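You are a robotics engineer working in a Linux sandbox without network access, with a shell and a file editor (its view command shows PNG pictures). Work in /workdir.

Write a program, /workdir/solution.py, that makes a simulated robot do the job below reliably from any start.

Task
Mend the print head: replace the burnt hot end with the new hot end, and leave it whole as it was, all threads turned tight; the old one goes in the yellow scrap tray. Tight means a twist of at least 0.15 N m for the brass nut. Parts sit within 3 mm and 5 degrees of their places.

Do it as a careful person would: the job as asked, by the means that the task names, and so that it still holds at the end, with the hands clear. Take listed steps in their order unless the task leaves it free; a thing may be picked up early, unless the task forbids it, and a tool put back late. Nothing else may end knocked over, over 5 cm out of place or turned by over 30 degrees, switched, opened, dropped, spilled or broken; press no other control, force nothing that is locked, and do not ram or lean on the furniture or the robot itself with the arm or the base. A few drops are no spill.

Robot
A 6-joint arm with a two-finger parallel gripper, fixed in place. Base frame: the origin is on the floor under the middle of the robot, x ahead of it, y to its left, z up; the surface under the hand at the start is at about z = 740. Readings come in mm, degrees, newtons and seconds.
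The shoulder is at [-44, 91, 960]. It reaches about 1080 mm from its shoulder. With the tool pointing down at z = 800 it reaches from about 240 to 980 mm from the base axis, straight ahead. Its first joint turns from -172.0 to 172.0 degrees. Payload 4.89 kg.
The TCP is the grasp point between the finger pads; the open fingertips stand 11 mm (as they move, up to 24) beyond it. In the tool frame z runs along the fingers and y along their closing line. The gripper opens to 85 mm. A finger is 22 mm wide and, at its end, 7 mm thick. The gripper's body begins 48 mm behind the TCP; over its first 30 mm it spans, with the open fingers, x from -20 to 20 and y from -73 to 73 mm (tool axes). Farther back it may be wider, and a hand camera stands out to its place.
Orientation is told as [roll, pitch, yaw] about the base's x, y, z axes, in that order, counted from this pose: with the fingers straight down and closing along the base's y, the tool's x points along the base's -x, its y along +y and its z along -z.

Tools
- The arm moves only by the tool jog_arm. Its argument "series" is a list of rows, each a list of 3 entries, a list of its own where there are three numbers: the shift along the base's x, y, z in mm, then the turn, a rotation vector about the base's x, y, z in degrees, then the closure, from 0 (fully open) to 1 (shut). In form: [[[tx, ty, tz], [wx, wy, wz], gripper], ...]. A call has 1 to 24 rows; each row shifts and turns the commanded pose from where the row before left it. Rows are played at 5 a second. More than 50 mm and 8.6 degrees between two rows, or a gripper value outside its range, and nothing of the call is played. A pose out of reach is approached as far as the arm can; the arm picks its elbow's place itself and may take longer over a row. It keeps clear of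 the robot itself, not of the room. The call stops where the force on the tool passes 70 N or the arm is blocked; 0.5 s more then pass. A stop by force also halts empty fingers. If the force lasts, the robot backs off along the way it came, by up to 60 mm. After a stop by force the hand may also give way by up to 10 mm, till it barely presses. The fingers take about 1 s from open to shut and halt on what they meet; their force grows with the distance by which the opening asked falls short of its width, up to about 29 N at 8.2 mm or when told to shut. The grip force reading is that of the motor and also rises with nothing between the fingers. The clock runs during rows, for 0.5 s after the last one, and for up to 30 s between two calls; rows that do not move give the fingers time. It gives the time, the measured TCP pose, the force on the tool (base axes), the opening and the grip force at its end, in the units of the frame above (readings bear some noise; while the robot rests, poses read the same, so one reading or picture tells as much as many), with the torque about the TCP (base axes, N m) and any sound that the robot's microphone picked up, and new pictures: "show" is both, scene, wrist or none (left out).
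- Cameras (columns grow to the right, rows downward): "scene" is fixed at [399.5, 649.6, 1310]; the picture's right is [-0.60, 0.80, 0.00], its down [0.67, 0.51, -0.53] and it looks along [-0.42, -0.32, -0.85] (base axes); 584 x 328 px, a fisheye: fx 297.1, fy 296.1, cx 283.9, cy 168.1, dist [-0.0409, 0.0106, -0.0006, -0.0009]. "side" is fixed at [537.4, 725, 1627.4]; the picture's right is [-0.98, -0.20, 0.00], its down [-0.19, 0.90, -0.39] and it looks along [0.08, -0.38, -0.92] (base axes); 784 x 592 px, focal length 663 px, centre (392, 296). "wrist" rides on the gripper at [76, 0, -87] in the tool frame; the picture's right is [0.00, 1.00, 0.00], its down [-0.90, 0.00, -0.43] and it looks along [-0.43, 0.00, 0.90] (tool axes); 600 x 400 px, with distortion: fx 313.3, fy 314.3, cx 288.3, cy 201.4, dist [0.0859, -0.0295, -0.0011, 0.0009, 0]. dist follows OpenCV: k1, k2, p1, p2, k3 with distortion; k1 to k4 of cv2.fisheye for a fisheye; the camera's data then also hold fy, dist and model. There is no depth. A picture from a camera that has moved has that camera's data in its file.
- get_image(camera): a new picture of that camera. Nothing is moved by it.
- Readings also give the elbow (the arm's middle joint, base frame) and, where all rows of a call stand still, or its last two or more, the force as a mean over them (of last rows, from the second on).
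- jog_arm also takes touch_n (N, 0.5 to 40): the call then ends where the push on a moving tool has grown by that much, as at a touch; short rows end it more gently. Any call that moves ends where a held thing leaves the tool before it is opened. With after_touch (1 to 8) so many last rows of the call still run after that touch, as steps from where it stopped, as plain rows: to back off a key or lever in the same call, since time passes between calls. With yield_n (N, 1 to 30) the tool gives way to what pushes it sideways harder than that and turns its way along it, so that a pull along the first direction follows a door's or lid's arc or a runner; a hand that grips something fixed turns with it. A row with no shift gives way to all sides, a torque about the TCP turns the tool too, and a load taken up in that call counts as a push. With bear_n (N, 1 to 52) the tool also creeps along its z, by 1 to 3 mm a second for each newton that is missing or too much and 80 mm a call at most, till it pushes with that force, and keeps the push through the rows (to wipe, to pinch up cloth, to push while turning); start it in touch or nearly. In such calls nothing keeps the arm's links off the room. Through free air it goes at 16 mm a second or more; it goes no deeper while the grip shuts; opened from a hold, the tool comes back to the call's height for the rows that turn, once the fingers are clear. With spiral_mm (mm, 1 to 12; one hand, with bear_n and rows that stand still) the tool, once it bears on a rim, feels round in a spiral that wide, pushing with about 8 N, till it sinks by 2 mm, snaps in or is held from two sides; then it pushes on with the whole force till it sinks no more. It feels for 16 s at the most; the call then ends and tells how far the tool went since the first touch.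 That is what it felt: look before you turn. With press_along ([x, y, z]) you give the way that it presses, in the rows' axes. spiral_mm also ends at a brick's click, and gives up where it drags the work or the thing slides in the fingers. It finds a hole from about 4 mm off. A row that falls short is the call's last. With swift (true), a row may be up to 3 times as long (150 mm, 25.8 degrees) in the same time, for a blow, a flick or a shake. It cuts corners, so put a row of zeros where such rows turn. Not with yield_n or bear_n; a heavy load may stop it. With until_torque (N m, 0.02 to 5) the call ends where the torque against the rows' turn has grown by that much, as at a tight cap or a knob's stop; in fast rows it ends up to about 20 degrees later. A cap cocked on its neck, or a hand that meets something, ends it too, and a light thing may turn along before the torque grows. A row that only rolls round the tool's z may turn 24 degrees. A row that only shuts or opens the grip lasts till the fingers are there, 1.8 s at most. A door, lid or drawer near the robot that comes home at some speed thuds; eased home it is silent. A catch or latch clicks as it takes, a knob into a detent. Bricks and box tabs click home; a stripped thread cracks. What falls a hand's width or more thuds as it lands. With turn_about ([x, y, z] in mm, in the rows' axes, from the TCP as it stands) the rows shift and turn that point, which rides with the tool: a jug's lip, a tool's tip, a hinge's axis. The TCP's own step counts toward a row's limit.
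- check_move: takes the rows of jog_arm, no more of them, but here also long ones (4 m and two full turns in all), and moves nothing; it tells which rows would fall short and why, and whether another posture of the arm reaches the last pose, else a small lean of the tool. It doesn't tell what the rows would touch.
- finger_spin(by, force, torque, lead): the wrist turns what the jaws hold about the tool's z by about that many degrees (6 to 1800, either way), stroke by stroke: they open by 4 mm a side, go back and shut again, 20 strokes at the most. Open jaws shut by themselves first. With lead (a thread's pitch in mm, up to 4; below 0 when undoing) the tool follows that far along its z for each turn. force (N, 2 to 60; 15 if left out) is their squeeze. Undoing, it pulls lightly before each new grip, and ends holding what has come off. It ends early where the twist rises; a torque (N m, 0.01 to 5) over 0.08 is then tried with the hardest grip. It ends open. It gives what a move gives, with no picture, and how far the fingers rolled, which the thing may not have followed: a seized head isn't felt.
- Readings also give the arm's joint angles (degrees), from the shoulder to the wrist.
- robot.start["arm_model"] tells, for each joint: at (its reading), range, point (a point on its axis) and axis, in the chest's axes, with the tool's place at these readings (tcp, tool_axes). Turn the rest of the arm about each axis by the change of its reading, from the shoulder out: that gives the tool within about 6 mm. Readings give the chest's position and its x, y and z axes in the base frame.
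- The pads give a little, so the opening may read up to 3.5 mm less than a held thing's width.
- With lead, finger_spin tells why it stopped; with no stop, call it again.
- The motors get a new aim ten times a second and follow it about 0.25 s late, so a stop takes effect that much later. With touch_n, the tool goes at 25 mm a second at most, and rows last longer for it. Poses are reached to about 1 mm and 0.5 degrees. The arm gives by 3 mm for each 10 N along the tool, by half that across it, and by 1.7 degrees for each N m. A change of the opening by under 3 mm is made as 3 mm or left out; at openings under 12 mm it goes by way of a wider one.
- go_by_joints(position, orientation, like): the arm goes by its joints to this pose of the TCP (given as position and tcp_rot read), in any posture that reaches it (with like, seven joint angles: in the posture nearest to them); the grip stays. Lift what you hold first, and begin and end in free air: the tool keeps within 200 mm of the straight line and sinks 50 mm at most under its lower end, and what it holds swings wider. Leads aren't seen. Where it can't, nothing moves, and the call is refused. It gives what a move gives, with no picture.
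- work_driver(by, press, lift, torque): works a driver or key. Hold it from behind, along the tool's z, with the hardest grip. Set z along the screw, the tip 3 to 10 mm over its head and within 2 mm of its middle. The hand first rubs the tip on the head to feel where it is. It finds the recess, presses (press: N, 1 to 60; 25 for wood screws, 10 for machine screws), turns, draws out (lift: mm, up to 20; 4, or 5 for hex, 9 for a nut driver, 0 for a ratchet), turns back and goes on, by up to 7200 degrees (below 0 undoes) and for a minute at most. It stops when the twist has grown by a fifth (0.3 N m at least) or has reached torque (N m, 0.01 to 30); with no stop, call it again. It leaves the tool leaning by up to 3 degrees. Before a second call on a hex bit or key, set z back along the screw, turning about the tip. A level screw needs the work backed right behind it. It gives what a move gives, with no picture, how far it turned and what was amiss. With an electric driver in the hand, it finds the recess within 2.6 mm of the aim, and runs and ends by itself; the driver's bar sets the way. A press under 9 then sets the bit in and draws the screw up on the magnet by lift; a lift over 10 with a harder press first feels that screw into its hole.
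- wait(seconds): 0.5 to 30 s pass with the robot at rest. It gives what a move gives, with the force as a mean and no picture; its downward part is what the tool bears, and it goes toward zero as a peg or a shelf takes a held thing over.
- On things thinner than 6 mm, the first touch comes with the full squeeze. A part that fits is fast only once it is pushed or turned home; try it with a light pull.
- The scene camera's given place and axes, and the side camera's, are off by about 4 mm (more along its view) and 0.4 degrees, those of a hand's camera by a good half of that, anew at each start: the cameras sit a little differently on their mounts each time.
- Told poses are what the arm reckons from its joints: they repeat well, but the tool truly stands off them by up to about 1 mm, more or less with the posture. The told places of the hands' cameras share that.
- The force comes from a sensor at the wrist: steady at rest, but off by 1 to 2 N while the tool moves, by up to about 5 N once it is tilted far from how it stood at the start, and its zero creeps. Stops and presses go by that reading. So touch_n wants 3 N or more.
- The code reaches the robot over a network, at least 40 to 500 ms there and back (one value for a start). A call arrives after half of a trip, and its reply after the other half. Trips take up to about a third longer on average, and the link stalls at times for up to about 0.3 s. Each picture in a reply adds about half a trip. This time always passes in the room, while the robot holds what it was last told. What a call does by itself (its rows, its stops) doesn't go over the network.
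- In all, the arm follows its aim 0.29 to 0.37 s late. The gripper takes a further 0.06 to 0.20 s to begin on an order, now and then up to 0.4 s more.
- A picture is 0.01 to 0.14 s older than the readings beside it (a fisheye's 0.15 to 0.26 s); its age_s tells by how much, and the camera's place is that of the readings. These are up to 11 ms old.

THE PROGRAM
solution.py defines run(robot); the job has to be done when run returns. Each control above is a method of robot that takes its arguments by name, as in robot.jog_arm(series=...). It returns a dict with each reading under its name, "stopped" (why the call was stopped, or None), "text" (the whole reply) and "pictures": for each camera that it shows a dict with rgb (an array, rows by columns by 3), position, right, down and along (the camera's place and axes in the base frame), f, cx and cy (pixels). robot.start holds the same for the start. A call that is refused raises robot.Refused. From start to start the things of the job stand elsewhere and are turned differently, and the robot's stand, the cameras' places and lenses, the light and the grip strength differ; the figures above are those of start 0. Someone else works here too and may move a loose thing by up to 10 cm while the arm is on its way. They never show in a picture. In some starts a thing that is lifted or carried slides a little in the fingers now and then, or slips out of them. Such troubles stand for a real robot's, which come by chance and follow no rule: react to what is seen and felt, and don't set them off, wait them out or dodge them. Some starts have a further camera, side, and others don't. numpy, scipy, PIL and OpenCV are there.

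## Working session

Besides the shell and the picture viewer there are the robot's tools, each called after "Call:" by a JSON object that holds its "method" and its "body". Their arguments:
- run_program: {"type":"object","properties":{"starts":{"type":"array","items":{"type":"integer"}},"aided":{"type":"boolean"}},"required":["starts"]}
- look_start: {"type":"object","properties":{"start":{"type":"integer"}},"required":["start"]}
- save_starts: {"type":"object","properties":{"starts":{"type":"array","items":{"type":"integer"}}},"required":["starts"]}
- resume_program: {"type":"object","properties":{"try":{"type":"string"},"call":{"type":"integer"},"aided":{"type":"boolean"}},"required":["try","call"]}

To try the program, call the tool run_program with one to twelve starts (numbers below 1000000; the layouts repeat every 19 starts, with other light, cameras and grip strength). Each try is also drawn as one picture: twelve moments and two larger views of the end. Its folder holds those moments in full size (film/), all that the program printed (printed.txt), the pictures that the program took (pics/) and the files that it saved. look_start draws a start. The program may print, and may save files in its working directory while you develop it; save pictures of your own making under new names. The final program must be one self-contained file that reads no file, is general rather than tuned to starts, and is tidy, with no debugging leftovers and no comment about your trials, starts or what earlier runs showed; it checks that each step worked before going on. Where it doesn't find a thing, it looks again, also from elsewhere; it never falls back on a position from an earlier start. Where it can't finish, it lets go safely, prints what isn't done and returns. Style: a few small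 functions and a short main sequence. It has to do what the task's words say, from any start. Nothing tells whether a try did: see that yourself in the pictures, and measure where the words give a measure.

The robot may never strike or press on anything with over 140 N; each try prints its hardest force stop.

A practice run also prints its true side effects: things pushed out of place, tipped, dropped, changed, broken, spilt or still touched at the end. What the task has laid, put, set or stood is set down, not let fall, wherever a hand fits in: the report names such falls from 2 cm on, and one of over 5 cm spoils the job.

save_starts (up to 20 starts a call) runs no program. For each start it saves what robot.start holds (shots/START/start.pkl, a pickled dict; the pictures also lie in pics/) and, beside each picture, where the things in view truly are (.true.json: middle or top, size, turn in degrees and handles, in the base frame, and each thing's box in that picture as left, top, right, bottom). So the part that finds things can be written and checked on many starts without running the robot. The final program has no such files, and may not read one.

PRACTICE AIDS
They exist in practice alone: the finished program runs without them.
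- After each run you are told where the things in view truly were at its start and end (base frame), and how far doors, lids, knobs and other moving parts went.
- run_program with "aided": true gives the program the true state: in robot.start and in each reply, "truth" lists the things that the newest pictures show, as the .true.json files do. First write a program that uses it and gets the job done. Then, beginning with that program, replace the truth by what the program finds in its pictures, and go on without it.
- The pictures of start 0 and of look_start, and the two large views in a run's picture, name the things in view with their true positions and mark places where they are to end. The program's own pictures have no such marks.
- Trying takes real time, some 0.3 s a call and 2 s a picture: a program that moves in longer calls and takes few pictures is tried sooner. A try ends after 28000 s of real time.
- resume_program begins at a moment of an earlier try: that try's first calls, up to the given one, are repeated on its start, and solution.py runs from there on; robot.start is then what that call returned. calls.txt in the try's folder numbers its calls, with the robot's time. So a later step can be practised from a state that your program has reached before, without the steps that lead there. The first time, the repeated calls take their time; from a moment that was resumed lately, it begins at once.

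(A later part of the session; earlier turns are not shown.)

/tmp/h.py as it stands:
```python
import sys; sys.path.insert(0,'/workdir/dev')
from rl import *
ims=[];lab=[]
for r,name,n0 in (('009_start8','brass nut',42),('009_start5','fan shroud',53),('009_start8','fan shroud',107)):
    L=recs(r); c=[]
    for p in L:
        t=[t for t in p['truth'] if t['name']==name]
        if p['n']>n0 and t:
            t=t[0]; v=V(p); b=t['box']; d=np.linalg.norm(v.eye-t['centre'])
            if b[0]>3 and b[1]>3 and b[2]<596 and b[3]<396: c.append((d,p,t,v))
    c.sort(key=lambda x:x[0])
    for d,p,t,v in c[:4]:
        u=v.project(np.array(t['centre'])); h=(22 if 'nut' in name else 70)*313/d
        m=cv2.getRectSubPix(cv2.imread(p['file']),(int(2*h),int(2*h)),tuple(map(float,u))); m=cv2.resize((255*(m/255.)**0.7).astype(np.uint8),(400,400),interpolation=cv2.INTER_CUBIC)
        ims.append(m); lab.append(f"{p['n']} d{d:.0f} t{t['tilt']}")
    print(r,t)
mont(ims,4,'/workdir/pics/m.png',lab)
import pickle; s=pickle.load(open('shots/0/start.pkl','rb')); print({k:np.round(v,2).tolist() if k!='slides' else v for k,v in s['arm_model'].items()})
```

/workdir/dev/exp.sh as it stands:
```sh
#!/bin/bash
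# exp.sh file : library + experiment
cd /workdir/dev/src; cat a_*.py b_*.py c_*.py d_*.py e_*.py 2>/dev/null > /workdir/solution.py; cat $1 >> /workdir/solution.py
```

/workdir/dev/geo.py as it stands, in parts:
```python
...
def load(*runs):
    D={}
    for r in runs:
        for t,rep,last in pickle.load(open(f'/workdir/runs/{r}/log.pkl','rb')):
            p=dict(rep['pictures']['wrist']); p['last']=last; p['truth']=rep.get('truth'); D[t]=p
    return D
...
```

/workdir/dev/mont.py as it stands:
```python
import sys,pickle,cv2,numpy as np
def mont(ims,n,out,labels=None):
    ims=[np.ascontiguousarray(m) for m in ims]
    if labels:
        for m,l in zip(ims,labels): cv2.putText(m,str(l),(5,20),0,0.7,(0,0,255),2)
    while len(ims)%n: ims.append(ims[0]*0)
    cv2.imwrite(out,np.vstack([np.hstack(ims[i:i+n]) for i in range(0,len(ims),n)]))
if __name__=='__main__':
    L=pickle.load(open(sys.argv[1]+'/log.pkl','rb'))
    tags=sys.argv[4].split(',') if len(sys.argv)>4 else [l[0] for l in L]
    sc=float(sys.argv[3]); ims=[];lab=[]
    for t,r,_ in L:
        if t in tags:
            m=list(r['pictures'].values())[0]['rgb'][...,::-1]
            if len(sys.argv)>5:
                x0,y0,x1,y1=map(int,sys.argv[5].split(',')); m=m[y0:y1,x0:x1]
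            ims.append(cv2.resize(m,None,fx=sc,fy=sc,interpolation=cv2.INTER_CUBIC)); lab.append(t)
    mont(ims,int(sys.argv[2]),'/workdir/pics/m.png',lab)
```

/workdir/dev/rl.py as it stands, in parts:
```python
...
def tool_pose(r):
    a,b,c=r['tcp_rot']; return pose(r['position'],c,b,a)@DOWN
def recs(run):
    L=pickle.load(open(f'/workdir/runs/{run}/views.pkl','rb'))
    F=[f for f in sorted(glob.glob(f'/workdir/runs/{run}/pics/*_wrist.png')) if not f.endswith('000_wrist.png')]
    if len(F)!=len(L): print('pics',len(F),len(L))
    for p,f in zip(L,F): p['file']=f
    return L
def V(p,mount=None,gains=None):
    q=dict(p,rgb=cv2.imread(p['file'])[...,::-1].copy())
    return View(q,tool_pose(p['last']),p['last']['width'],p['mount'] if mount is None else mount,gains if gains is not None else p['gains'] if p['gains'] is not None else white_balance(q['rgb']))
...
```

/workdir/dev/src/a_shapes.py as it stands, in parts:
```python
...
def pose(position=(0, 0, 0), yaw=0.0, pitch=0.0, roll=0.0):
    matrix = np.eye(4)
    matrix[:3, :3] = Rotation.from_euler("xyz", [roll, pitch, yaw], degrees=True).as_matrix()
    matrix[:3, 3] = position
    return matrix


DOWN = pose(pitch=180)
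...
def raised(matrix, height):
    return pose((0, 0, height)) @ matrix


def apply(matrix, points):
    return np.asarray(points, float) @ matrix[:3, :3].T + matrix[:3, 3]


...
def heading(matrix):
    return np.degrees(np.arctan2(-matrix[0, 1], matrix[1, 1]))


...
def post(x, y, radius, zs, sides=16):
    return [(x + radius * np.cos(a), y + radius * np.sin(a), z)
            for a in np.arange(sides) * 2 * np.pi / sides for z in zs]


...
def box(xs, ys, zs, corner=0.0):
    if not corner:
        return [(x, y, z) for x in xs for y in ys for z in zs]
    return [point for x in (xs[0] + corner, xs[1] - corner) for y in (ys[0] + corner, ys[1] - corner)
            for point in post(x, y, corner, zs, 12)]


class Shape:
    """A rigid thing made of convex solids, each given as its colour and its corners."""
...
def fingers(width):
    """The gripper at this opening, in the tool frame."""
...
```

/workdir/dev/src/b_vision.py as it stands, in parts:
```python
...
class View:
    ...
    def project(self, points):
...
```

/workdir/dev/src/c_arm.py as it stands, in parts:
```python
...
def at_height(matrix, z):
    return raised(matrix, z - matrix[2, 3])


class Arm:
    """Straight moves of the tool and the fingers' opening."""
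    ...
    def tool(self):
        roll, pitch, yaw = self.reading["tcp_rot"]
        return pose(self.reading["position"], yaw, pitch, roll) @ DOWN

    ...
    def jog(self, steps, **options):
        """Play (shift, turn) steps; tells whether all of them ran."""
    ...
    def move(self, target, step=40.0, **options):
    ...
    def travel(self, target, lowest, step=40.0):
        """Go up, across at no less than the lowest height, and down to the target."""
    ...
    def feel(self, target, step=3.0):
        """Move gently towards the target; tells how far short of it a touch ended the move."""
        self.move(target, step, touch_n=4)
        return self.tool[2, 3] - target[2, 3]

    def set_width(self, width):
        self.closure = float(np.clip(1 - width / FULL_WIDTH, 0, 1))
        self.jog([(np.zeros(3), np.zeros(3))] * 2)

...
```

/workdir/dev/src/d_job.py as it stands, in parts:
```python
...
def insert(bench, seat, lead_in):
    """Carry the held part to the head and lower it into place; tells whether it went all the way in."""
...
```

View /workdir/pics/m.png

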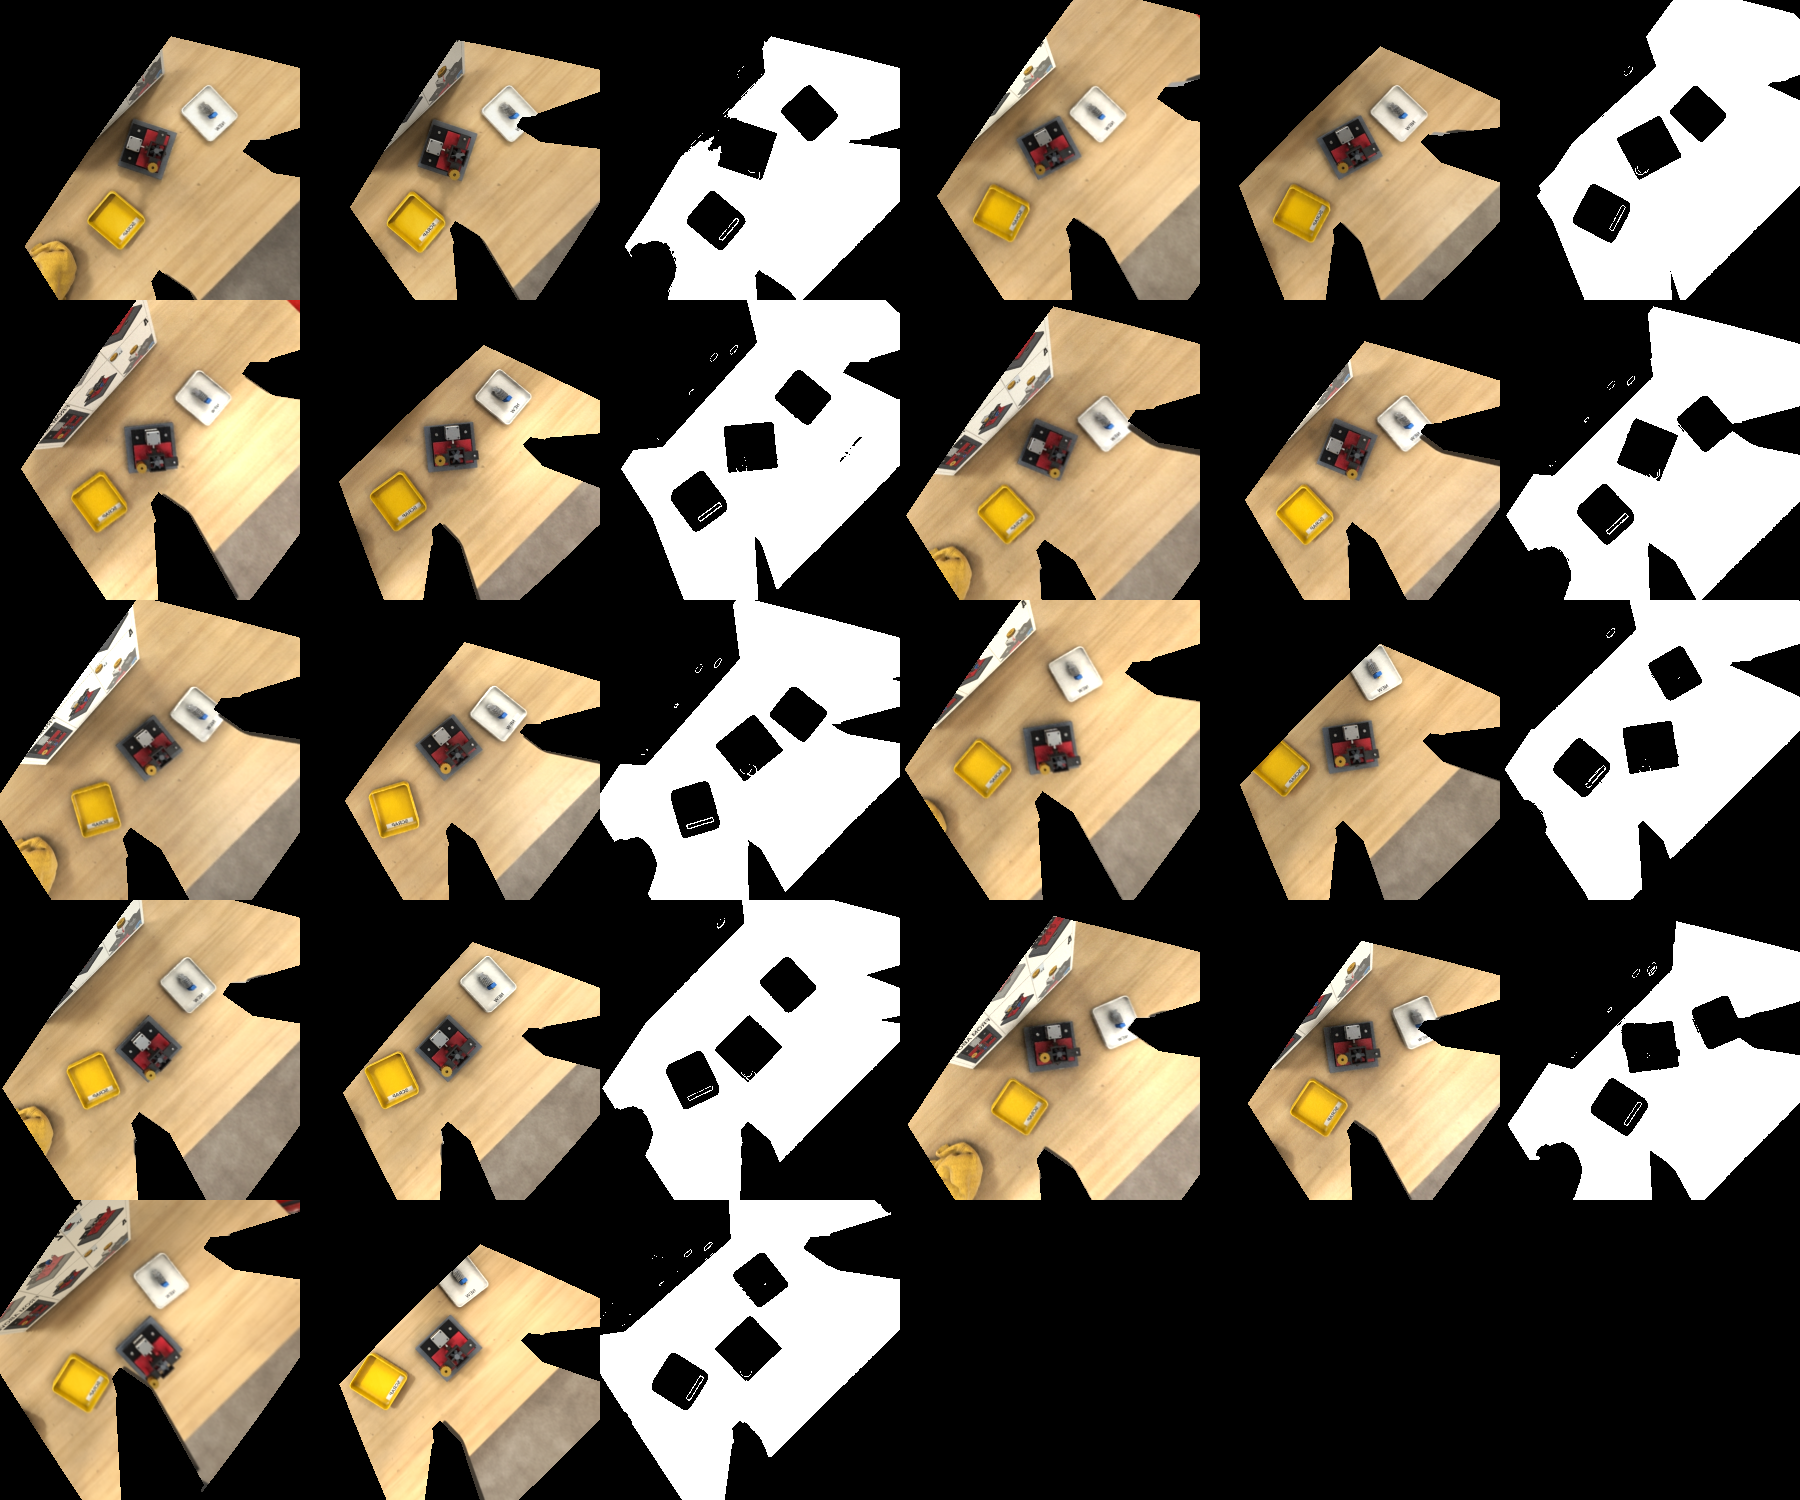

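```bash
cd /workdir; sed -i "s/b=t\['box'\];/u=v.project(np.array(t['centre'])); b=[u[0]-30,u[1]-30,u[0]+30,u[1]+30];/" /tmp/h.py; rm pics/m.png; python3 /tmp/h.py
```

```text
009_start8 {'name': 'brass nut', 'centre': [643.0, 558.0, 752.0], 'size': [25.0, 25.0, 14.0], 'yaw': -92.0, 'tilt': 90, 'foot_top_z': [735.0, 768.0]}
009_start5 {'name': 'fan shroud', 'centre': [718.0, 380.0, 765.0], 'size': [108.0, 42.0, 33.0], 'yaw': -66.0, 'tilt': 90, 'foot_top_z': [744.0, 786.0]}
009_start8 {'name': 'fan shroud', 'centre': [631.0, 392.0, 822.0], 'size': [108.0, 42.0, 33.0], 'yaw': 173.0, 'tilt': 28, 'foot_top_z': [793.0, 852.0]}
{'at': [48.67, 9.65, 0.0, 102.51, 112.13, 90.03, 48.65], 'range': [[-170.0, 170.0], [-95.0, 112.0], [0.0, 0.0], [2.0, 164.0], [-66.0, 273.0], [-170.0, 170.0], [-175.0, 175.0]], 'point': [[60.0, 0.0, 0.0], [-43.6, 91.1, 0.0], [-43.6, 91.1, 0.0], [101.8, 58.1, 419.0], [341.5, 330.7, 271.2], [246.2, 414.6, 271.2], [312.2, 489.6, 171.1]], 'axis': [[0.0, 0.0, 1.0], [-0.75, 0.66, 0.0], [0.0, 0.0, 0.0], [-0.75, 0.66, 0.0], [0.75, -0.66, 0.0], [-0.66, -0.75, 0.0], [0.0, -0.0, -1.0]], 'slides': [False, False, False, False, False, False, False], 'tcp': [312.2, 489.5, 29.1], 'tool_axes': [[-1.0, -0.0, -0.0], [-0.0, 1.0, -0.0], [0.0, -0.0, -1.0]]}
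```

View /workdir/pics/m.png

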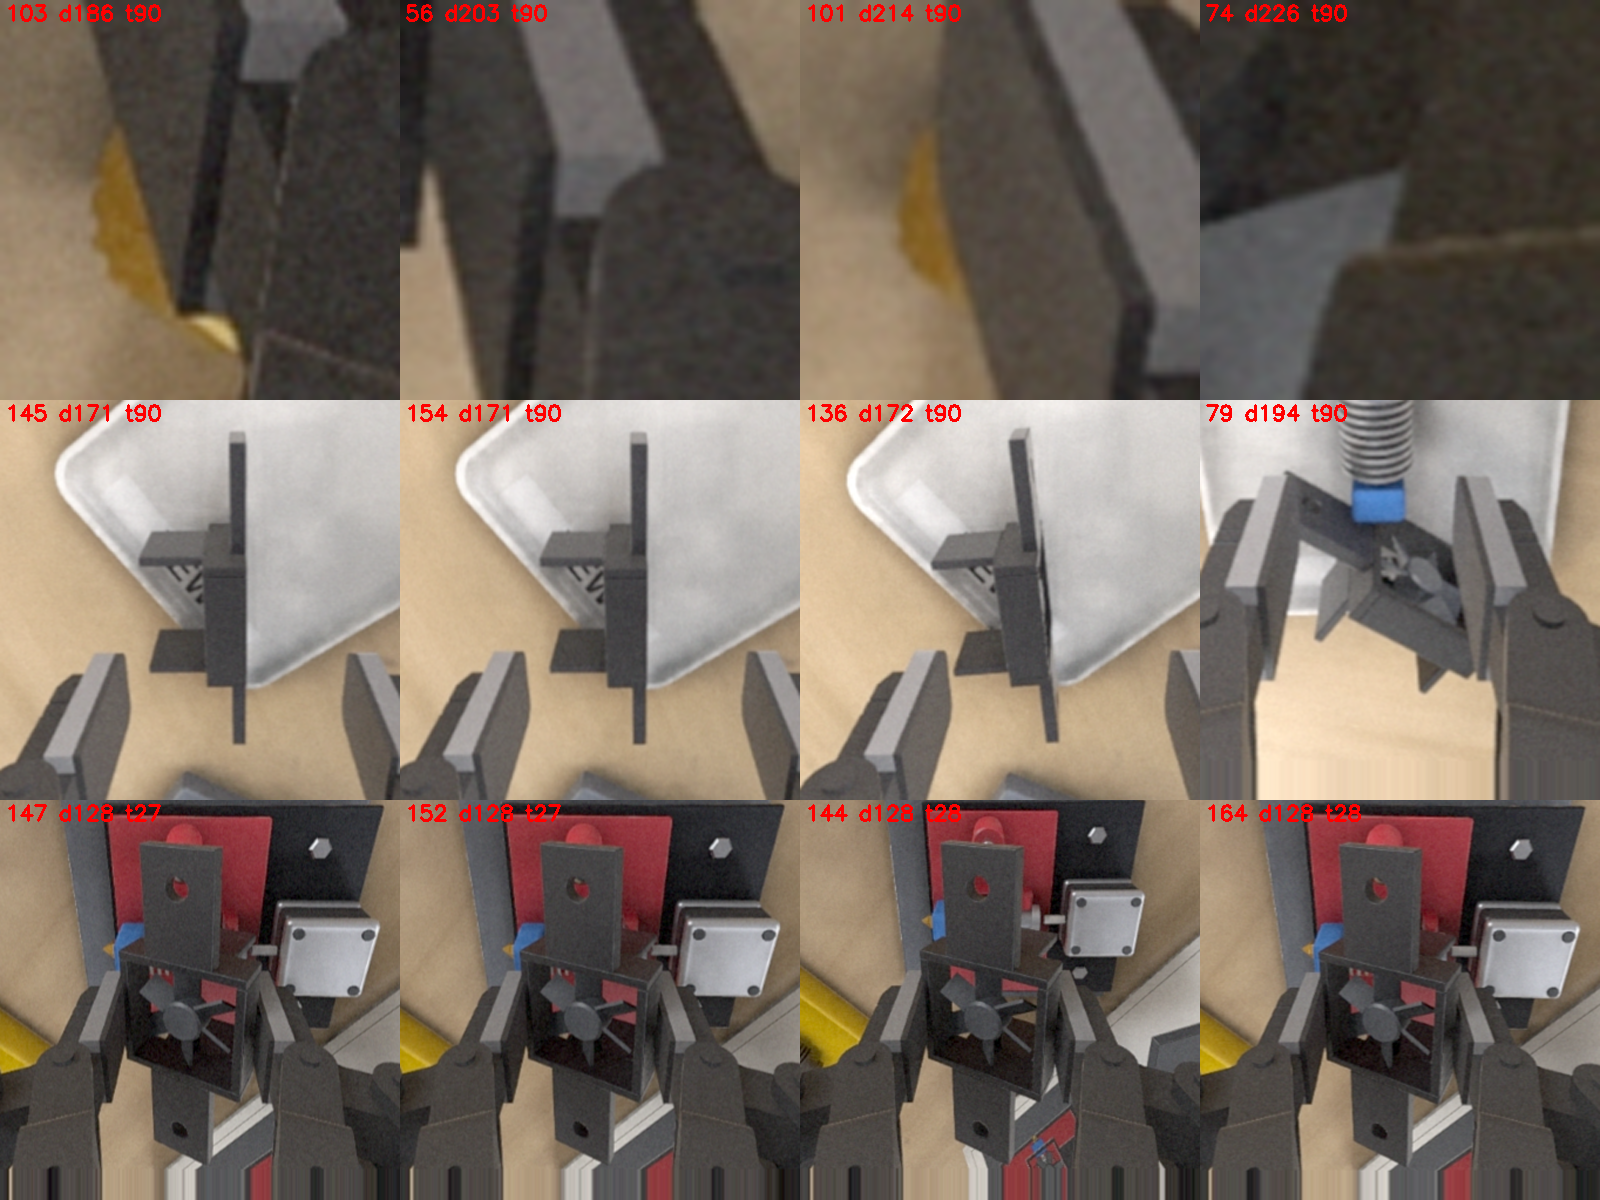

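```bash
cd /workdir; dev/lg 009_start8 40 46; python3 - <<'E'
import sys; sys.path.insert(0,'/workdir/dev')
from rl import *
L=recs('009_start8'); p=L[8]; print(p['n'],p['est']['new hot end'][:3,3],heading(p['est']['new hot end']), p['table'])
E
cat > /tmp/x.py <<'E'

import pickle
def run(robot):
    arm=Arm(robot); out=[]
    arm.move(at_height(arm.tool,900)); arm.set_width(85)
    def shots(name,c,yaws,tilt,back):
        for yaw in yaws:
            T=pose(c,yaw)@pose(pitch=tilt)@pose((0,0,back))@DOWN
            arm.travel(T,880)
            r=robot.get_image(camera='wrist')
            out.append(dict({k:v for k,v in r['pictures']['wrist'].items() if k!='rgb'},n=len(out),tag=name,last={k:v for k,v in arm.reading.items() if k not in('pictures','truth')},truth=r.get('truth')))
    shots('nut',(643,558,752),(-92,-47,-2,43,88,133),15,22)
    t=[t for t in L0 if t['name']=='new hot end'][0]
    shots('new',t['centre'],[t['yaw']-90+a for a in (-90,-45,0,45,90)],20,25)
    pickle.dump(out,open('views.pkl','wb'))
E
python3 - <<'E'
import pickle
L=pickle.load(open('/workdir/runs/009_start8/views.pkl','rb'))
t=[t for t in L[0]['truth'] if t['name']=='new hot end']; print(t)
open('/tmp/x.py','a').write(f'L0={t}\n')
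E
dev/exp.sh /tmp/x.py
```

```text
40 unscrew_nut.take_hold t269 [587.6,405,871.8] [0,0.1,172.6] F [0,0,-0.7] w 24.7  
41 unscrew_nut.take_hold t270 [587.7,405,871.7] [0,0.2,172.6] F [0,-0.1,-0.7] w 24.7  
42 park.set_down.travel t272 [638.3,459.4,873.1] [-0.1,0.1,120.7] F [0.3,0.1,-0.2] w 0.0 STOP stopped in row 7: the held thing left the tool; the commanded pose is  
43 park.set_down.holding.let_go.set_width t274 [638.3,459.3,872.9] [-0.1,0.1,120.8] F [0.1,-0.2,-0.4] w 38.7  
44 park.set_down.holding.let_go t276 [638.3,459.4,872.9] [-0.1,0.1,120.8] F [0.3,-0.2,-0.2] w 38.7  
45 pick.ra.travel t278 [631.9,399.2,872.8] [0,0.2,172.4] F [0.2,0.4,0] w 38.7  
46 pick.ra.travel t279 [630.7,399.2,863.1] [0.2,-0.2,172.3] F [0.5,0.2,0.1] w 38.7  
50 [817.37 301.86 755.2 ] 65.6673252133068 739.0999999999999
[{'name': 'new hot end', 'centre': [825.0, 308.0, 755.0], 'size': [22.0, 60.0, 22.0], 'yaw': 157.0, 'tilt': 0, 'foot_top_z': [744.0, 766.0]}]
```

Call:
{"method": "resume_program", "body": {"try": "009_start8", "call": 44, "aided": true}}

```text
start 8: the program ran to its end; ended at 342 s after 40 calls; force stops 0; side effects: none; picture: runs/012_start8/film.png
truly, at the start (base frame, mm): spare print head middle [630.0, 387.0, 780.0], turned 172.0 degrees; new hot end middle [825.0, 308.0, 755.0], turned 157.0 degrees; fan shroud middle [631.0, 399.0, 795.0], turned 172.0 degrees; brass nut middle [589.0, 405.0, 819.0], turned 172.0 degrees; burnt hot end middle [632.0, 403.0, 787.0], turned 172.0 degrees; yellow scrap tray top [534.0, 560.0, 744.0], turned 124.0 degrees; leaflet middle [478.0, 237.0, 873.0], turned 135.0 degrees; yellow scrap tray middle [534.0, 560.0, 752.0], turned 124.0 degrees
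truly, at the end (base frame, mm): spare print head middle [630.0, 387.0, 780.0], turned 172.0 degrees; new hot end middle [825.0, 308.0, 755.0], turned 157.0 degrees; fan shroud middle [631.0, 399.0, 795.0], turned 172.0 degrees; brass nut middle [643.0, 558.0, 752.0], turned -92.0 degrees; burnt hot end middle [632.0, 403.0, 787.0], turned 172.0 degrees; yellow scrap tray top [537.0, 561.0, 744.0], turned 124.0 degrees; spares tray middle [828.0, 315.0, 746.0], turned 157.0 degrees; leaflet middle [467.0, 254.0, 873.0], turned 135.0 degrees; yellow scrap tray middle [537.0, 561.0, 752.0], turned 124.0 degrees
```

```bash
cd /workdir; cat > /tmp/h.py <<'E'
import sys; sys.path.insert(0,'/workdir/dev')
from rl import *
R=recs('009_start8')[8]
L=pickle.load(open('runs/012_start8/views.pkl','rb')); F=sorted(glob.glob('runs/012_start8/pics/*_wrist.png'))[-len(L):]
ims=[]
for p,f in zip(L,F):
    p.update(file='/workdir/'+f,mount=R['mount'],gains=R['gains']); v=V(p)
    t=[t for t in p['truth'] if t['name']==('brass nut' if p['tag']=='nut' else 'new hot end')][0]
    d=np.linalg.norm(v.eye-t['centre']); u=v.project(np.array(t['centre'])); h=(20 if p['tag']=='nut' else 38)*313/d
    m=cv2.getRectSubPix(cv2.imread(f),(int(2*h),int(2*h)),tuple(map(float,u))); ims.append(cv2.resize((255*(m/255.)**0.7).astype(np.uint8),(400,400),interpolation=cv2.INTER_CUBIC))
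    print(p['last']['elbow'],p['last']['joint angles'],[t['centre'] for t in p['truth'] if t['name'] in('leaflet','yellow scrap tray') and 'centre' in t])
pickle.dump(L,open('/tmp/close.pkl','wb'))
mont(ims,4,'/workdir/pics/m.png')
E
python3 /tmp/h.py
```

```text
[344.0, 172.0, 1225.0] [30.0, 51.4, 0.0, 75.0, 134.7, 77.4, 123.2] [[534.0, 560.0, 752.0], [478.0, 237.0, 873.0]]
[364.1, 179.1, 1197.0] [29.4, 56.1, 0.0, 61.6, 113.8, 75.6, 75.9] [[534.0, 560.0, 752.0], [478.0, 237.0, 873.0]]
[378.1, 202.0, 1156.8] [31.4, 62.4, 0.0, 46.8, 96.7, 81.8, 32.7] [[534.0, 560.0, 752.0], [478.0, 237.0, 873.0]]
[375.0, 229.2, 1131.1] [34.9, 66.3, 0.0, 38.0, 89.5, 92.2, -7.8] [[534.0, 560.0, 752.0], [478.0, 237.0, 873.0]]
[354.1, 238.0, 1152.9] [38.0, 63.0, 0.0, 46.2, 99.3, 101.5, -48.8] [[536.0, 561.0, 752.0], [478.0, 237.0, 873.0]]
[331.1, 230.0, 1193.0] [39.1, 56.7, 0.0, 61.4, 119.0, 105.2, -94.0] [[537.0, 561.0, 752.0], [478.0, 237.0, 873.0]]
[453.9, 71.0, 1102.0] [9.2, 70.5, 0.0, 29.4, 82.6, 79.5, 30.6] [[478.0, 237.0, 873.0], [537.0, 561.0, 752.0]]
[460.1, 76.1, 1081.0] [9.8, 73.5, 0.0, 5.7, 62.1, 81.9, 23.0] [[477.0, 237.0, 873.0], [537.0, 561.0, 752.0]]
[457.0, 76.0, 1092.1] [9.8, 71.8, 0.0, 7.0, 62.8, 82.0, 22.4] [[477.0, 238.0, 873.0], [537.0, 561.0, 752.0]]
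[459.9, 78.0, 1081.9] [10.0, 73.3, 0.0, 1.3, 59.2, 83.4, 17.4] [[476.0, 238.0, 873.0], [537.0, 561.0, 752.0]]
[386.0, 105.9, 1211.0] [16.8, 53.8, 0.0, 73.4, 143.0, 102.5, -142.5] [[467.0, 254.0, 873.0], [537.0, 561.0, 752.0]]
```

View /workdir/pics/m.png

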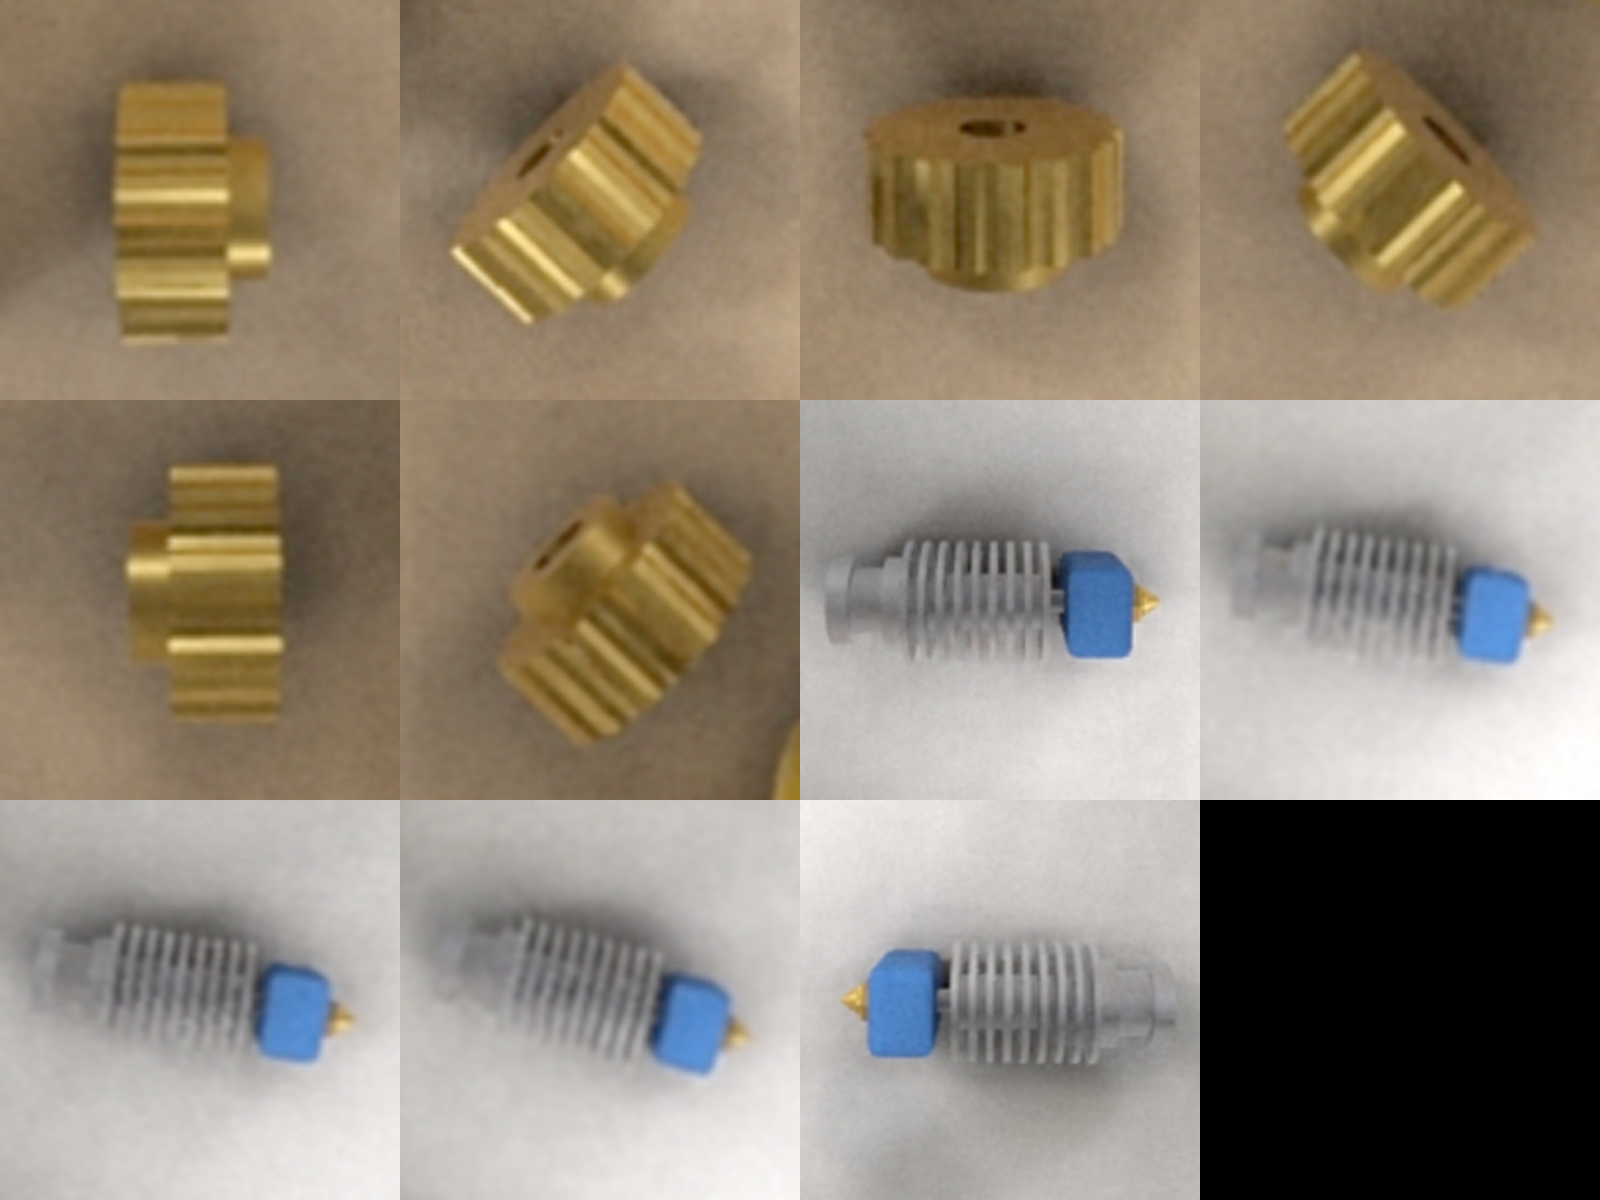

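```bash
cd /workdir; dev/lg 009_start1 140 170 | grep -v "^  J"; tail -22 runs/009_start1/calls.txt | tr '\n' ';'
```

```text
140 tighten_nut.spin t498 [500,508.8,842.6] [0.5,-0.3,-28.3] F [-0.2,-0.2,0.4] w 37.9  rolled 720.0 T [0.03,-0.02,-0.01]
141 tighten_nut.settle t504 [500.5,511.3,842.7] [-0.1,0.1,151.6] F [0.2,-0.1,0.4] w 37.9  
142 tighten_nut.settle t505 [500,510.6,843.1] [0.4,0,151.5] F [0.1,0.4,0.6] w 37.9  
143 tighten_nut.settle t506 [500.6,509.6,841.9] [-0.1,0.1,151.5] F [-0.8,0.4,0.3] w 37.9  
144 tighten_nut.spin t550 [500.5,508.8,839] [0.1,-0.6,-28.2] F [-0.4,0,0.2] w 37.7  rolled 720.0 T [0.01,-0.07,0]
145 tighten_nut.settle t555 [500.1,511,839.3] [-0.1,0.4,151.7] F [-0.4,-0.2,0.9] w 37.7  
146 tighten_nut.settle t556 [501,510.2,839.3] [0.1,-0.3,151.6] F [-0.3,-0.3,0.3] w 37.7  
147 tighten_nut.settle t558 [500.3,509.2,839.1] [0.2,-0.3,151.6] F [0.1,0.2,0.2] w 37.7  
148 tighten_nut.spin t601 [501,508.8,837.3] [0.4,-0.2,-28.5] F [-0.3,0.5,0.9] w 37.7  rolled 720.0 T [-0.08,-0.06,-0.01]
149 tighten_nut.settle t606 [501.7,511.1,837.5] [-0.2,0,151.4] F [-0.9,-0.3,0.6] w 37.7  
150 tighten_nut.settle t608 [499.8,509.5,837.4] [-0.1,0.1,151.7] F [-0.7,-0.3,1] w 37.7  
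151 tighten_nut.settle t609 [500.5,510.4,837.5] [-0.1,0.1,151.8] F [-0.4,-0.2,0.8] w 37.7  
152 tighten_nut.spin t625 [499.1,509.6,837.6] [0,-0.1,163.5] F [-0.3,0.3,0.7] w 37.2 STOP the twist at the wrist rose to the torque asked for rolled 42.0 T [-0.03,-0.06,0
153 tighten_nut t626 [499.2,509.5,855.9] [0,-0.1,163.5] F [-0.3,0.3,-0.5] w 37.2  
154 look_at.travel t628 [498.7,509.3,899.6] [0,-0.1,163.5] F [-0.4,0.2,-0.2] w 37.2  
155 look_at.travel t631 [533.8,482.1,899.6] [0.1,-0.3,61.8] F [-0.3,0.6,0.9] w 37.2  
156 look_at.look PIC
135 450.9 s jog_arm;136 451.2 s get_image;137 452.8 s jog_arm;138 453.2 s get_image;139 455.9 s jog_arm;140 498.3 s finger_spin;141 503.9 s jog_arm;142 505.1 s jog_arm;143 506.3 s jog_arm;144 549.5 s finger_spin;145 555.2 s jog_arm;146 556.4 s jog_arm;147 557.5 s jog_arm;148 600.9 s finger_spin;149 606.5 s jog_arm;150 607.7 s jog_arm;151 608.9 s jog_arm;152 625.0 s finger_spin;153 626.4 s jog_arm;154 627.8 s jog_arm;155 631.4 s jog_arm;156 631.8 s get_image;
```

```bash
cd /workdir; cat > /tmp/x.py <<'E'

def run(robot):
    print(robot.start['text'][:900])
    arm=Arm(robot); arm.set_width(0)
    def show(tag):
        r=arm.reading; print(tag,r['position'],r['tcp_rot'],r['contact_force'],r['torque'],r['width'],r['finger_force'],r['stopped'],r.get('sound'))
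    show('shut')
    for i in range(6):
        arm.jog([(np.zeros(3),(0,0,-1.0))]*3,until_torque=0.17); show('turn')
        if arm.reading['stopped']: break
    arm.reading=robot.wait(seconds=1); show('wait')
    arm.set_width(40); show('open')
    r=robot.finger_spin(by=90,force=20,lead=1,torque=0.25); print(r['text'][:400])
    print([k for k in r])
E
dev/exp.sh /tmp/x.py
```

```text
(no output)
```

Call:
{"method": "resume_program", "body": {"try": "009_start1", "call": 152, "aided": true}}

```text
start 1: the program ran to its end; ended at 645 s after 5 calls; force stops 0; side effects: none; picture: runs/013_start1/film.png
truly, at the start (base frame, mm): spare print head middle [533.0, 478.0, 780.0], turned 152.0 degrees; new hot end middle [670.0, 374.0, 755.0], turned 134.0 degrees; fan shroud middle [539.0, 488.0, 795.0], turned 152.0 degrees; brass nut middle [501.0, 509.0, 819.0], turned 152.0 degrees; burnt hot end middle [540.0, 492.0, 787.0], turned 152.0 degrees; yellow scrap tray top [395.0, 664.0, 744.0], turned 118.0 degrees; leaflet middle [333.0, 310.0, 873.0], turned 138.0 degrees; spares tray middle [676.0, 379.0, 746.0], turned 134.0 degrees
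truly, at the end (base frame, mm): spare print head middle [533.0, 478.0, 780.0], turned 152.0 degrees; new hot end middle [540.0, 492.0, 787.0], turned 151.0 degrees; fan shroud middle [538.0, 489.0, 795.0], turned 152.0 degrees; brass nut middle [501.0, 509.0, 819.0], turned -43.0 degrees; burnt hot end middle [397.0, 666.0, 755.0], turned 117.0 degrees; yellow scrap tray top [395.0, 664.0, 744.0], turned 118.0 degrees; yellow scrap tray middle [395.0, 664.0, 752.0], turned 118.0 degrees; spares tray middle [676.0, 379.0, 746.0], turned 134.0 degrees; leaflet middle [333.0, 310.0, 873.0], turned 138.0 degrees; keypad switch tray middle [435.0, 216.0, 516.0], turned 135.0 degrees
time: 625.0
position: [499.1, 509.8, 837.6]
tcp_rot: [0.0, -0.1, 163.5]
contact_force: [-0.3, 0.3, 0.7]
mean force: [-0.04, 0.06, 0.66]
torque: [-0.03, -0.06, 0.0]
width: 37.2
finger_force: 0.0
joint angles: [37.7, 34.7, 0.0, 91.2, 125.8, 89.9, -125.8]
elbow: [246.8, 152.9, 1309.0]
chest position: [-0.1, 0.0, 959.9]
chest axes: [[1.0, 0.0, 0.0], [0.0, 1.0, 0.0], [0.0, 0.0, 1.0]]
fingers rolled: 42.0
strokes: 2
stopped: the twist at the wrist rose to the torque asked for
shut [499.1, 509.7, 837.6] [0.0, -0.1, 163.5] [0.6, -0.1, 0.7] [-0.11, 0.02, -0.01] 23.2 33.9 None None
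turn [499.1, 509.8, 837.6] [0.0, -0.2, 162.9] [-0.4, 0.3, 0.8] [-0.03, -0.08, -0.26] 23.2 33.8 stopped in row 3: the torque grew by the amount asked; the commanded pose is now the measured one None
wait [499.1, 509.8, 837.6] [0.0, -0.2, 163.1] [-1.2, -0.4, 1.2] [0.05, -0.2, 0.03] 23.2 34.2 None None
open [499.1, 509.8, 837.6] [0.0, -0.2, 163.1] [-0.5, 0.2, 0.5] [-0.03, -0.08, 0.0] 40.5 0.1 None None
time: 645.1
position: [499.0, 509.9, 837.7]
tcp_rot: [0.0, -0.2, 160.4]
contact_force: [-0.1, 0.0, 0.9]
mean force: [0.08, -0.12, 0.82]
torque: [0.0, -0.02, 0.0]
width: 35.1
finger_force: 0.1
joint angles: [37.7, 34.7, 0.0, 91.2, 125.8, 89.8, -122.7]
elbow: [247.0, 153.2, 1310.0]
chest position: [-0.1, 0.0, 959.9]
chest axes: [[1.0, 0.0, 0.0], [0.0, 1.0, 0.0], [0.0, 0.0, 1.0]]
fingers rolled: 0.0

['stopped', 'text', 'time', 'position', 'tcp_rot', 'contact_force', 'mean force', 'torque', 'width', 'finger_force', 'joint angles', 'elbow', 'chest position', 'chest axes', 'fingers rolled', 'strokes', 'truth', 'pictures']
```

```bash
cd /workdir; cat > /tmp/h.py <<'E'
import sys,json; sys.path.insert(0,'/workdir/dev')
from rl import *
ims=[]
for run,tags in (('009_start2',('refit.insert.look',)),):
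    L=recs(run); c=[p for p in L if p['tag'] in tags and p['held']=='new hot end'][:1]
    c+=[p for p in recs('009_start8') if p['held']=='new hot end'][:1]
    for p in c:
        v=V(p); H=p['est']['print head']
        X=Shape(*[("red",box((-12,12),(s*12,s*15),(36.4,45.3))) for s in(-1,1)],*[("red",box((-22,-17),(s*6.5,s*11),(36.4,50))) for s in(-1,1)])
        m=cv2.resize((255*(cv2.imread(p['file'])/255.)**0.7).astype(np.uint8),None,fx=4,fy=4,interpolation=cv2.INTER_CUBIC)
        for u in v.project(apply(H,X.corners)): cv2.circle(m,tuple(((u+.5)*4).astype(int)),2,(0,255,0),-1)
        u=(v.project(apply(H,(0,0,45)))*4).astype(int); ims.append(m[u[1]-250:u[1]+250,u[0]-250:u[0]+250])
HAND=Shape(("finger",box((52,100),(-25,25),(-118,-68))),("finger",post(0,0,45,(-78,-290))))
for s in (0,3,5,7,9,12):
    S=pickle.load(open(f'shots/{s}/start.pkl','rb'))
    for cam in('side',):
        if cam not in S['pictures'] or len(ims)>=6: continue
        q=S['pictures'][cam]; T=tool_pose(S); m=cv2.resize(q['rgb'][...,::-1],None,fx=2,fy=2,interpolation=cv2.INTER_CUBIC); m=(255*(m/255.)**0.7).astype(np.uint8)
        P=apply(T,np.vstack([HAND.corners,fingers(85).corners]))-q['position']; Z=P@q['along']; U=2*np.c_[P@q['right']/Z*q['f']+q['cx'],P@q['down']/Z*q['f']+q['cy']]
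        for u in U: cv2.circle(m,tuple(u.astype(int)),2,(0,255,0),-1)
        c=U[:8].mean(0)*.5+U[40:].mean(0)*.5; ims.append(cv2.getRectSubPix(m,(500,500),tuple(map(float,c))))
mont(ims,3,'/workdir/pics/m.png')
E
rm pics/m.png; python3 /tmp/h.py
```

```text
(no output)
```

View /workdir/pics/m.png

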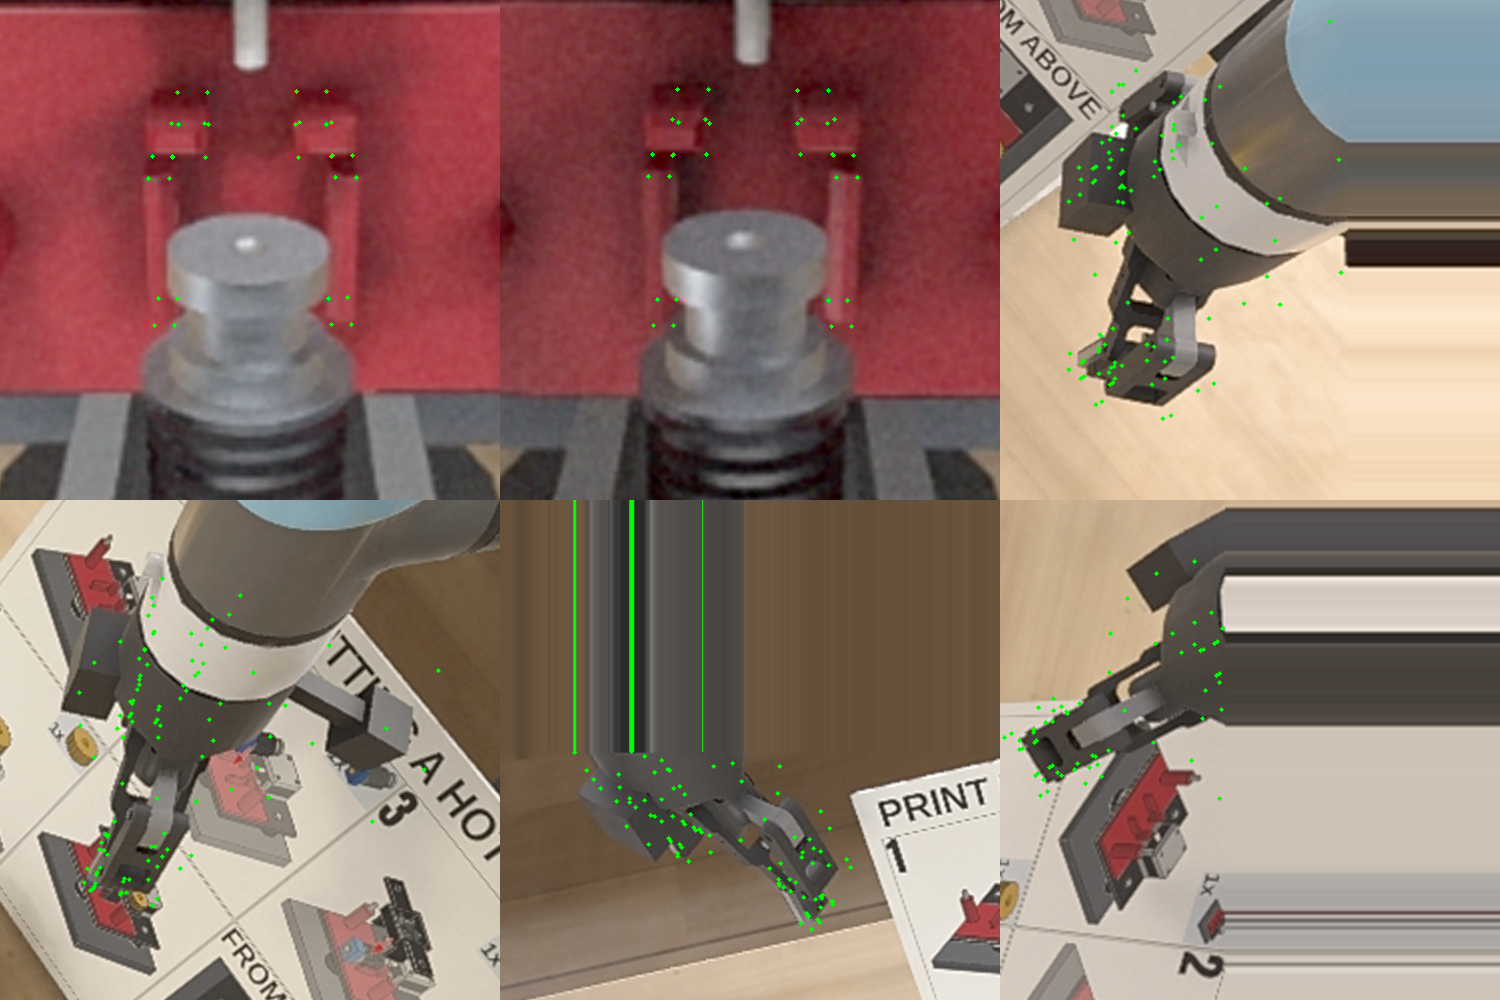

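```bash
cd /workdir; cat > /tmp/x.py <<'E'

def run(robot):
    arm=Arm(robot); arm.move(at_height(arm.tool,900)); arm.set_width(25)
    c=(730,480,739.3)
    for yaw,tilts in ((-54,(0,40,50,57,64,72)),(126,(-25,-33,-41,-50))):
        arm.move(pose((*c[:2],860),yaw)@DOWN)
        for t in tilts:
            T=pose(c,yaw)@pose(pitch=t)@DOWN
            arm.move(raised(T,75)); arm.feel(raised(T,5),2)
            r=robot.wait(seconds=0.5); z=arm.tool[2,3]-c[2]; a=np.radians(abs(t))
            print(t,'z %.1f tips %.1f'%(z,23.7*np.cos(a)+11*np.sin(a)),r['contact_force'],r['torque'],r['elbow'][2],r['joint angles'])
            arm.move(raised(T,75))
E
dev/exp.sh /tmp/x.py
```

```text
(no output)
```

Call:
{"method": "resume_program", "body": {"try": "009_start8", "call": 44}}

```text
start 8: the program ran to its end; ended at 380 s after 51 calls; force stops 0; side effects: head leaflet is still touched; picture: runs/014_start8/film.png
truly, at the start (base frame, mm): spare print head middle [630.0, 387.0, 780.0], turned 172.0 degrees; new hot end middle [825.0, 308.0, 755.0], turned 157.0 degrees; fan shroud middle [631.0, 399.0, 795.0], turned 172.0 degrees; brass nut middle [589.0, 405.0, 819.0], turned 172.0 degrees; burnt hot end middle [632.0, 403.0, 787.0], turned 172.0 degrees; yellow scrap tray top [534.0, 560.0, 744.0], turned 124.0 degrees; leaflet middle [478.0, 237.0, 873.0], turned 135.0 degrees; yellow scrap tray middle [534.0, 560.0, 752.0], turned 124.0 degrees
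truly, at the end (base frame, mm): spare print head middle [630.0, 387.0, 780.0], turned 172.0 degrees; new hot end middle [825.0, 308.0, 755.0], turned 157.0 degrees; fan shroud middle [631.0, 399.0, 795.0], turned 172.0 degrees; brass nut middle [643.0, 558.0, 752.0], turned -92.0 degrees; burnt hot end middle [632.0, 403.0, 787.0], turned 172.0 degrees; yellow scrap tray top [534.0, 560.0, 744.0], turned 124.0 degrees; spares tray middle [828.0, 315.0, 746.0], turned 157.0 degrees; yellow scrap tray middle [534.0, 560.0, 752.0], turned 124.0 degrees; leaflet middle [479.0, 234.0, 873.0], turned 135.0 degrees
0 z 23.4 tips 23.7 [0.2, 0.1, 0.5] [-0.04, 0.03, 0.02] 1180.8 [26.3, 58.6, 0.0, 58.2, 117.0, 90.1, 79.9]
40 z 25.1 tips 25.2 [-0.3, 0.6, 0.3] [-0.04, 0.0, 0.02] 1149.0 [15.7, 63.6, 0.0, 52.2, 99.5, 52.9, 64.0]
50 z 23.6 tips 23.7 [-0.7, 0.4, -0.2] [0.01, 0.0, -0.03] 1126.0 [13.9, 67.0, 0.0, 48.2, 90.6, 44.9, 57.4]
57 z 22.1 tips 22.1 [-0.5, 0.0, 0.0] [0.04, 0.02, -0.05] 1109.9 [12.7, 69.4, 0.0, 45.5, 83.7, 39.6, 52.0]
64 z 37.4 tips 20.3 [-0.3, 0.2, -0.5] [0.06, 0.08, -0.06] 1094.1 [11.8, 71.6, 0.0, 40.1, 72.6, 35.2, 44.1]
72 z 98.2 tips 17.8 [-0.5, 0.1, -0.8] [0.11, 0.11, -0.07] 1090.9 [11.2, 72.1, 0.0, 32.4, 52.9, 30.1, 33.4]
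-25 z 169.1 tips 26.1 [-0.8, -0.2, -0.6] [0.11, 0.08, -0.14] 1090.8 [11.2, 72.0, 0.0, 21.7, 41.0, 31.4, 29.5]
-33 z 226.8 tips 25.9 [-0.7, 0.0, -0.6] [0.1, 0.1, -0.1] 1088.0 [11.2, 72.4, 0.0, 12.1, 33.3, 31.8, 27.9]
-41 z 255.8 tips 25.1 [-0.8, -0.3, -0.8] [0.12, 0.09, -0.14] 1082.2 [11.3, 73.3, 0.0, 5.6, 29.0, 31.9, 26.4]
-50 z 289.5 tips 23.7 [-0.4, 0.3, -0.7] [0.1, 0.11, -0.05] 1083.0 [11.3, 73.1, 0.0, 1.5, 23.5, 30.8, 19.0]
```

```bash
cd /workdir; sed -i 's/((-54,(0,40,50,57,64,72)),(126,(-25,-33,-41,-50)))/((165,(57,62,67,74)),(-15,(-30,-38,-46,-54)))/; s/c=(730,480,739.3)/c=(740,490,739.3)/; s/arm.move(pose((\*c\[:2\],860),yaw)@DOWN)/arm.move(pose((*c[:2],860),heading(arm.tool))@DOWN); arm.move(pose((*c[:2],860),yaw)@DOWN)/' /tmp/x.py; dev/exp.sh /tmp/x.py
```

```text
(no output)
```

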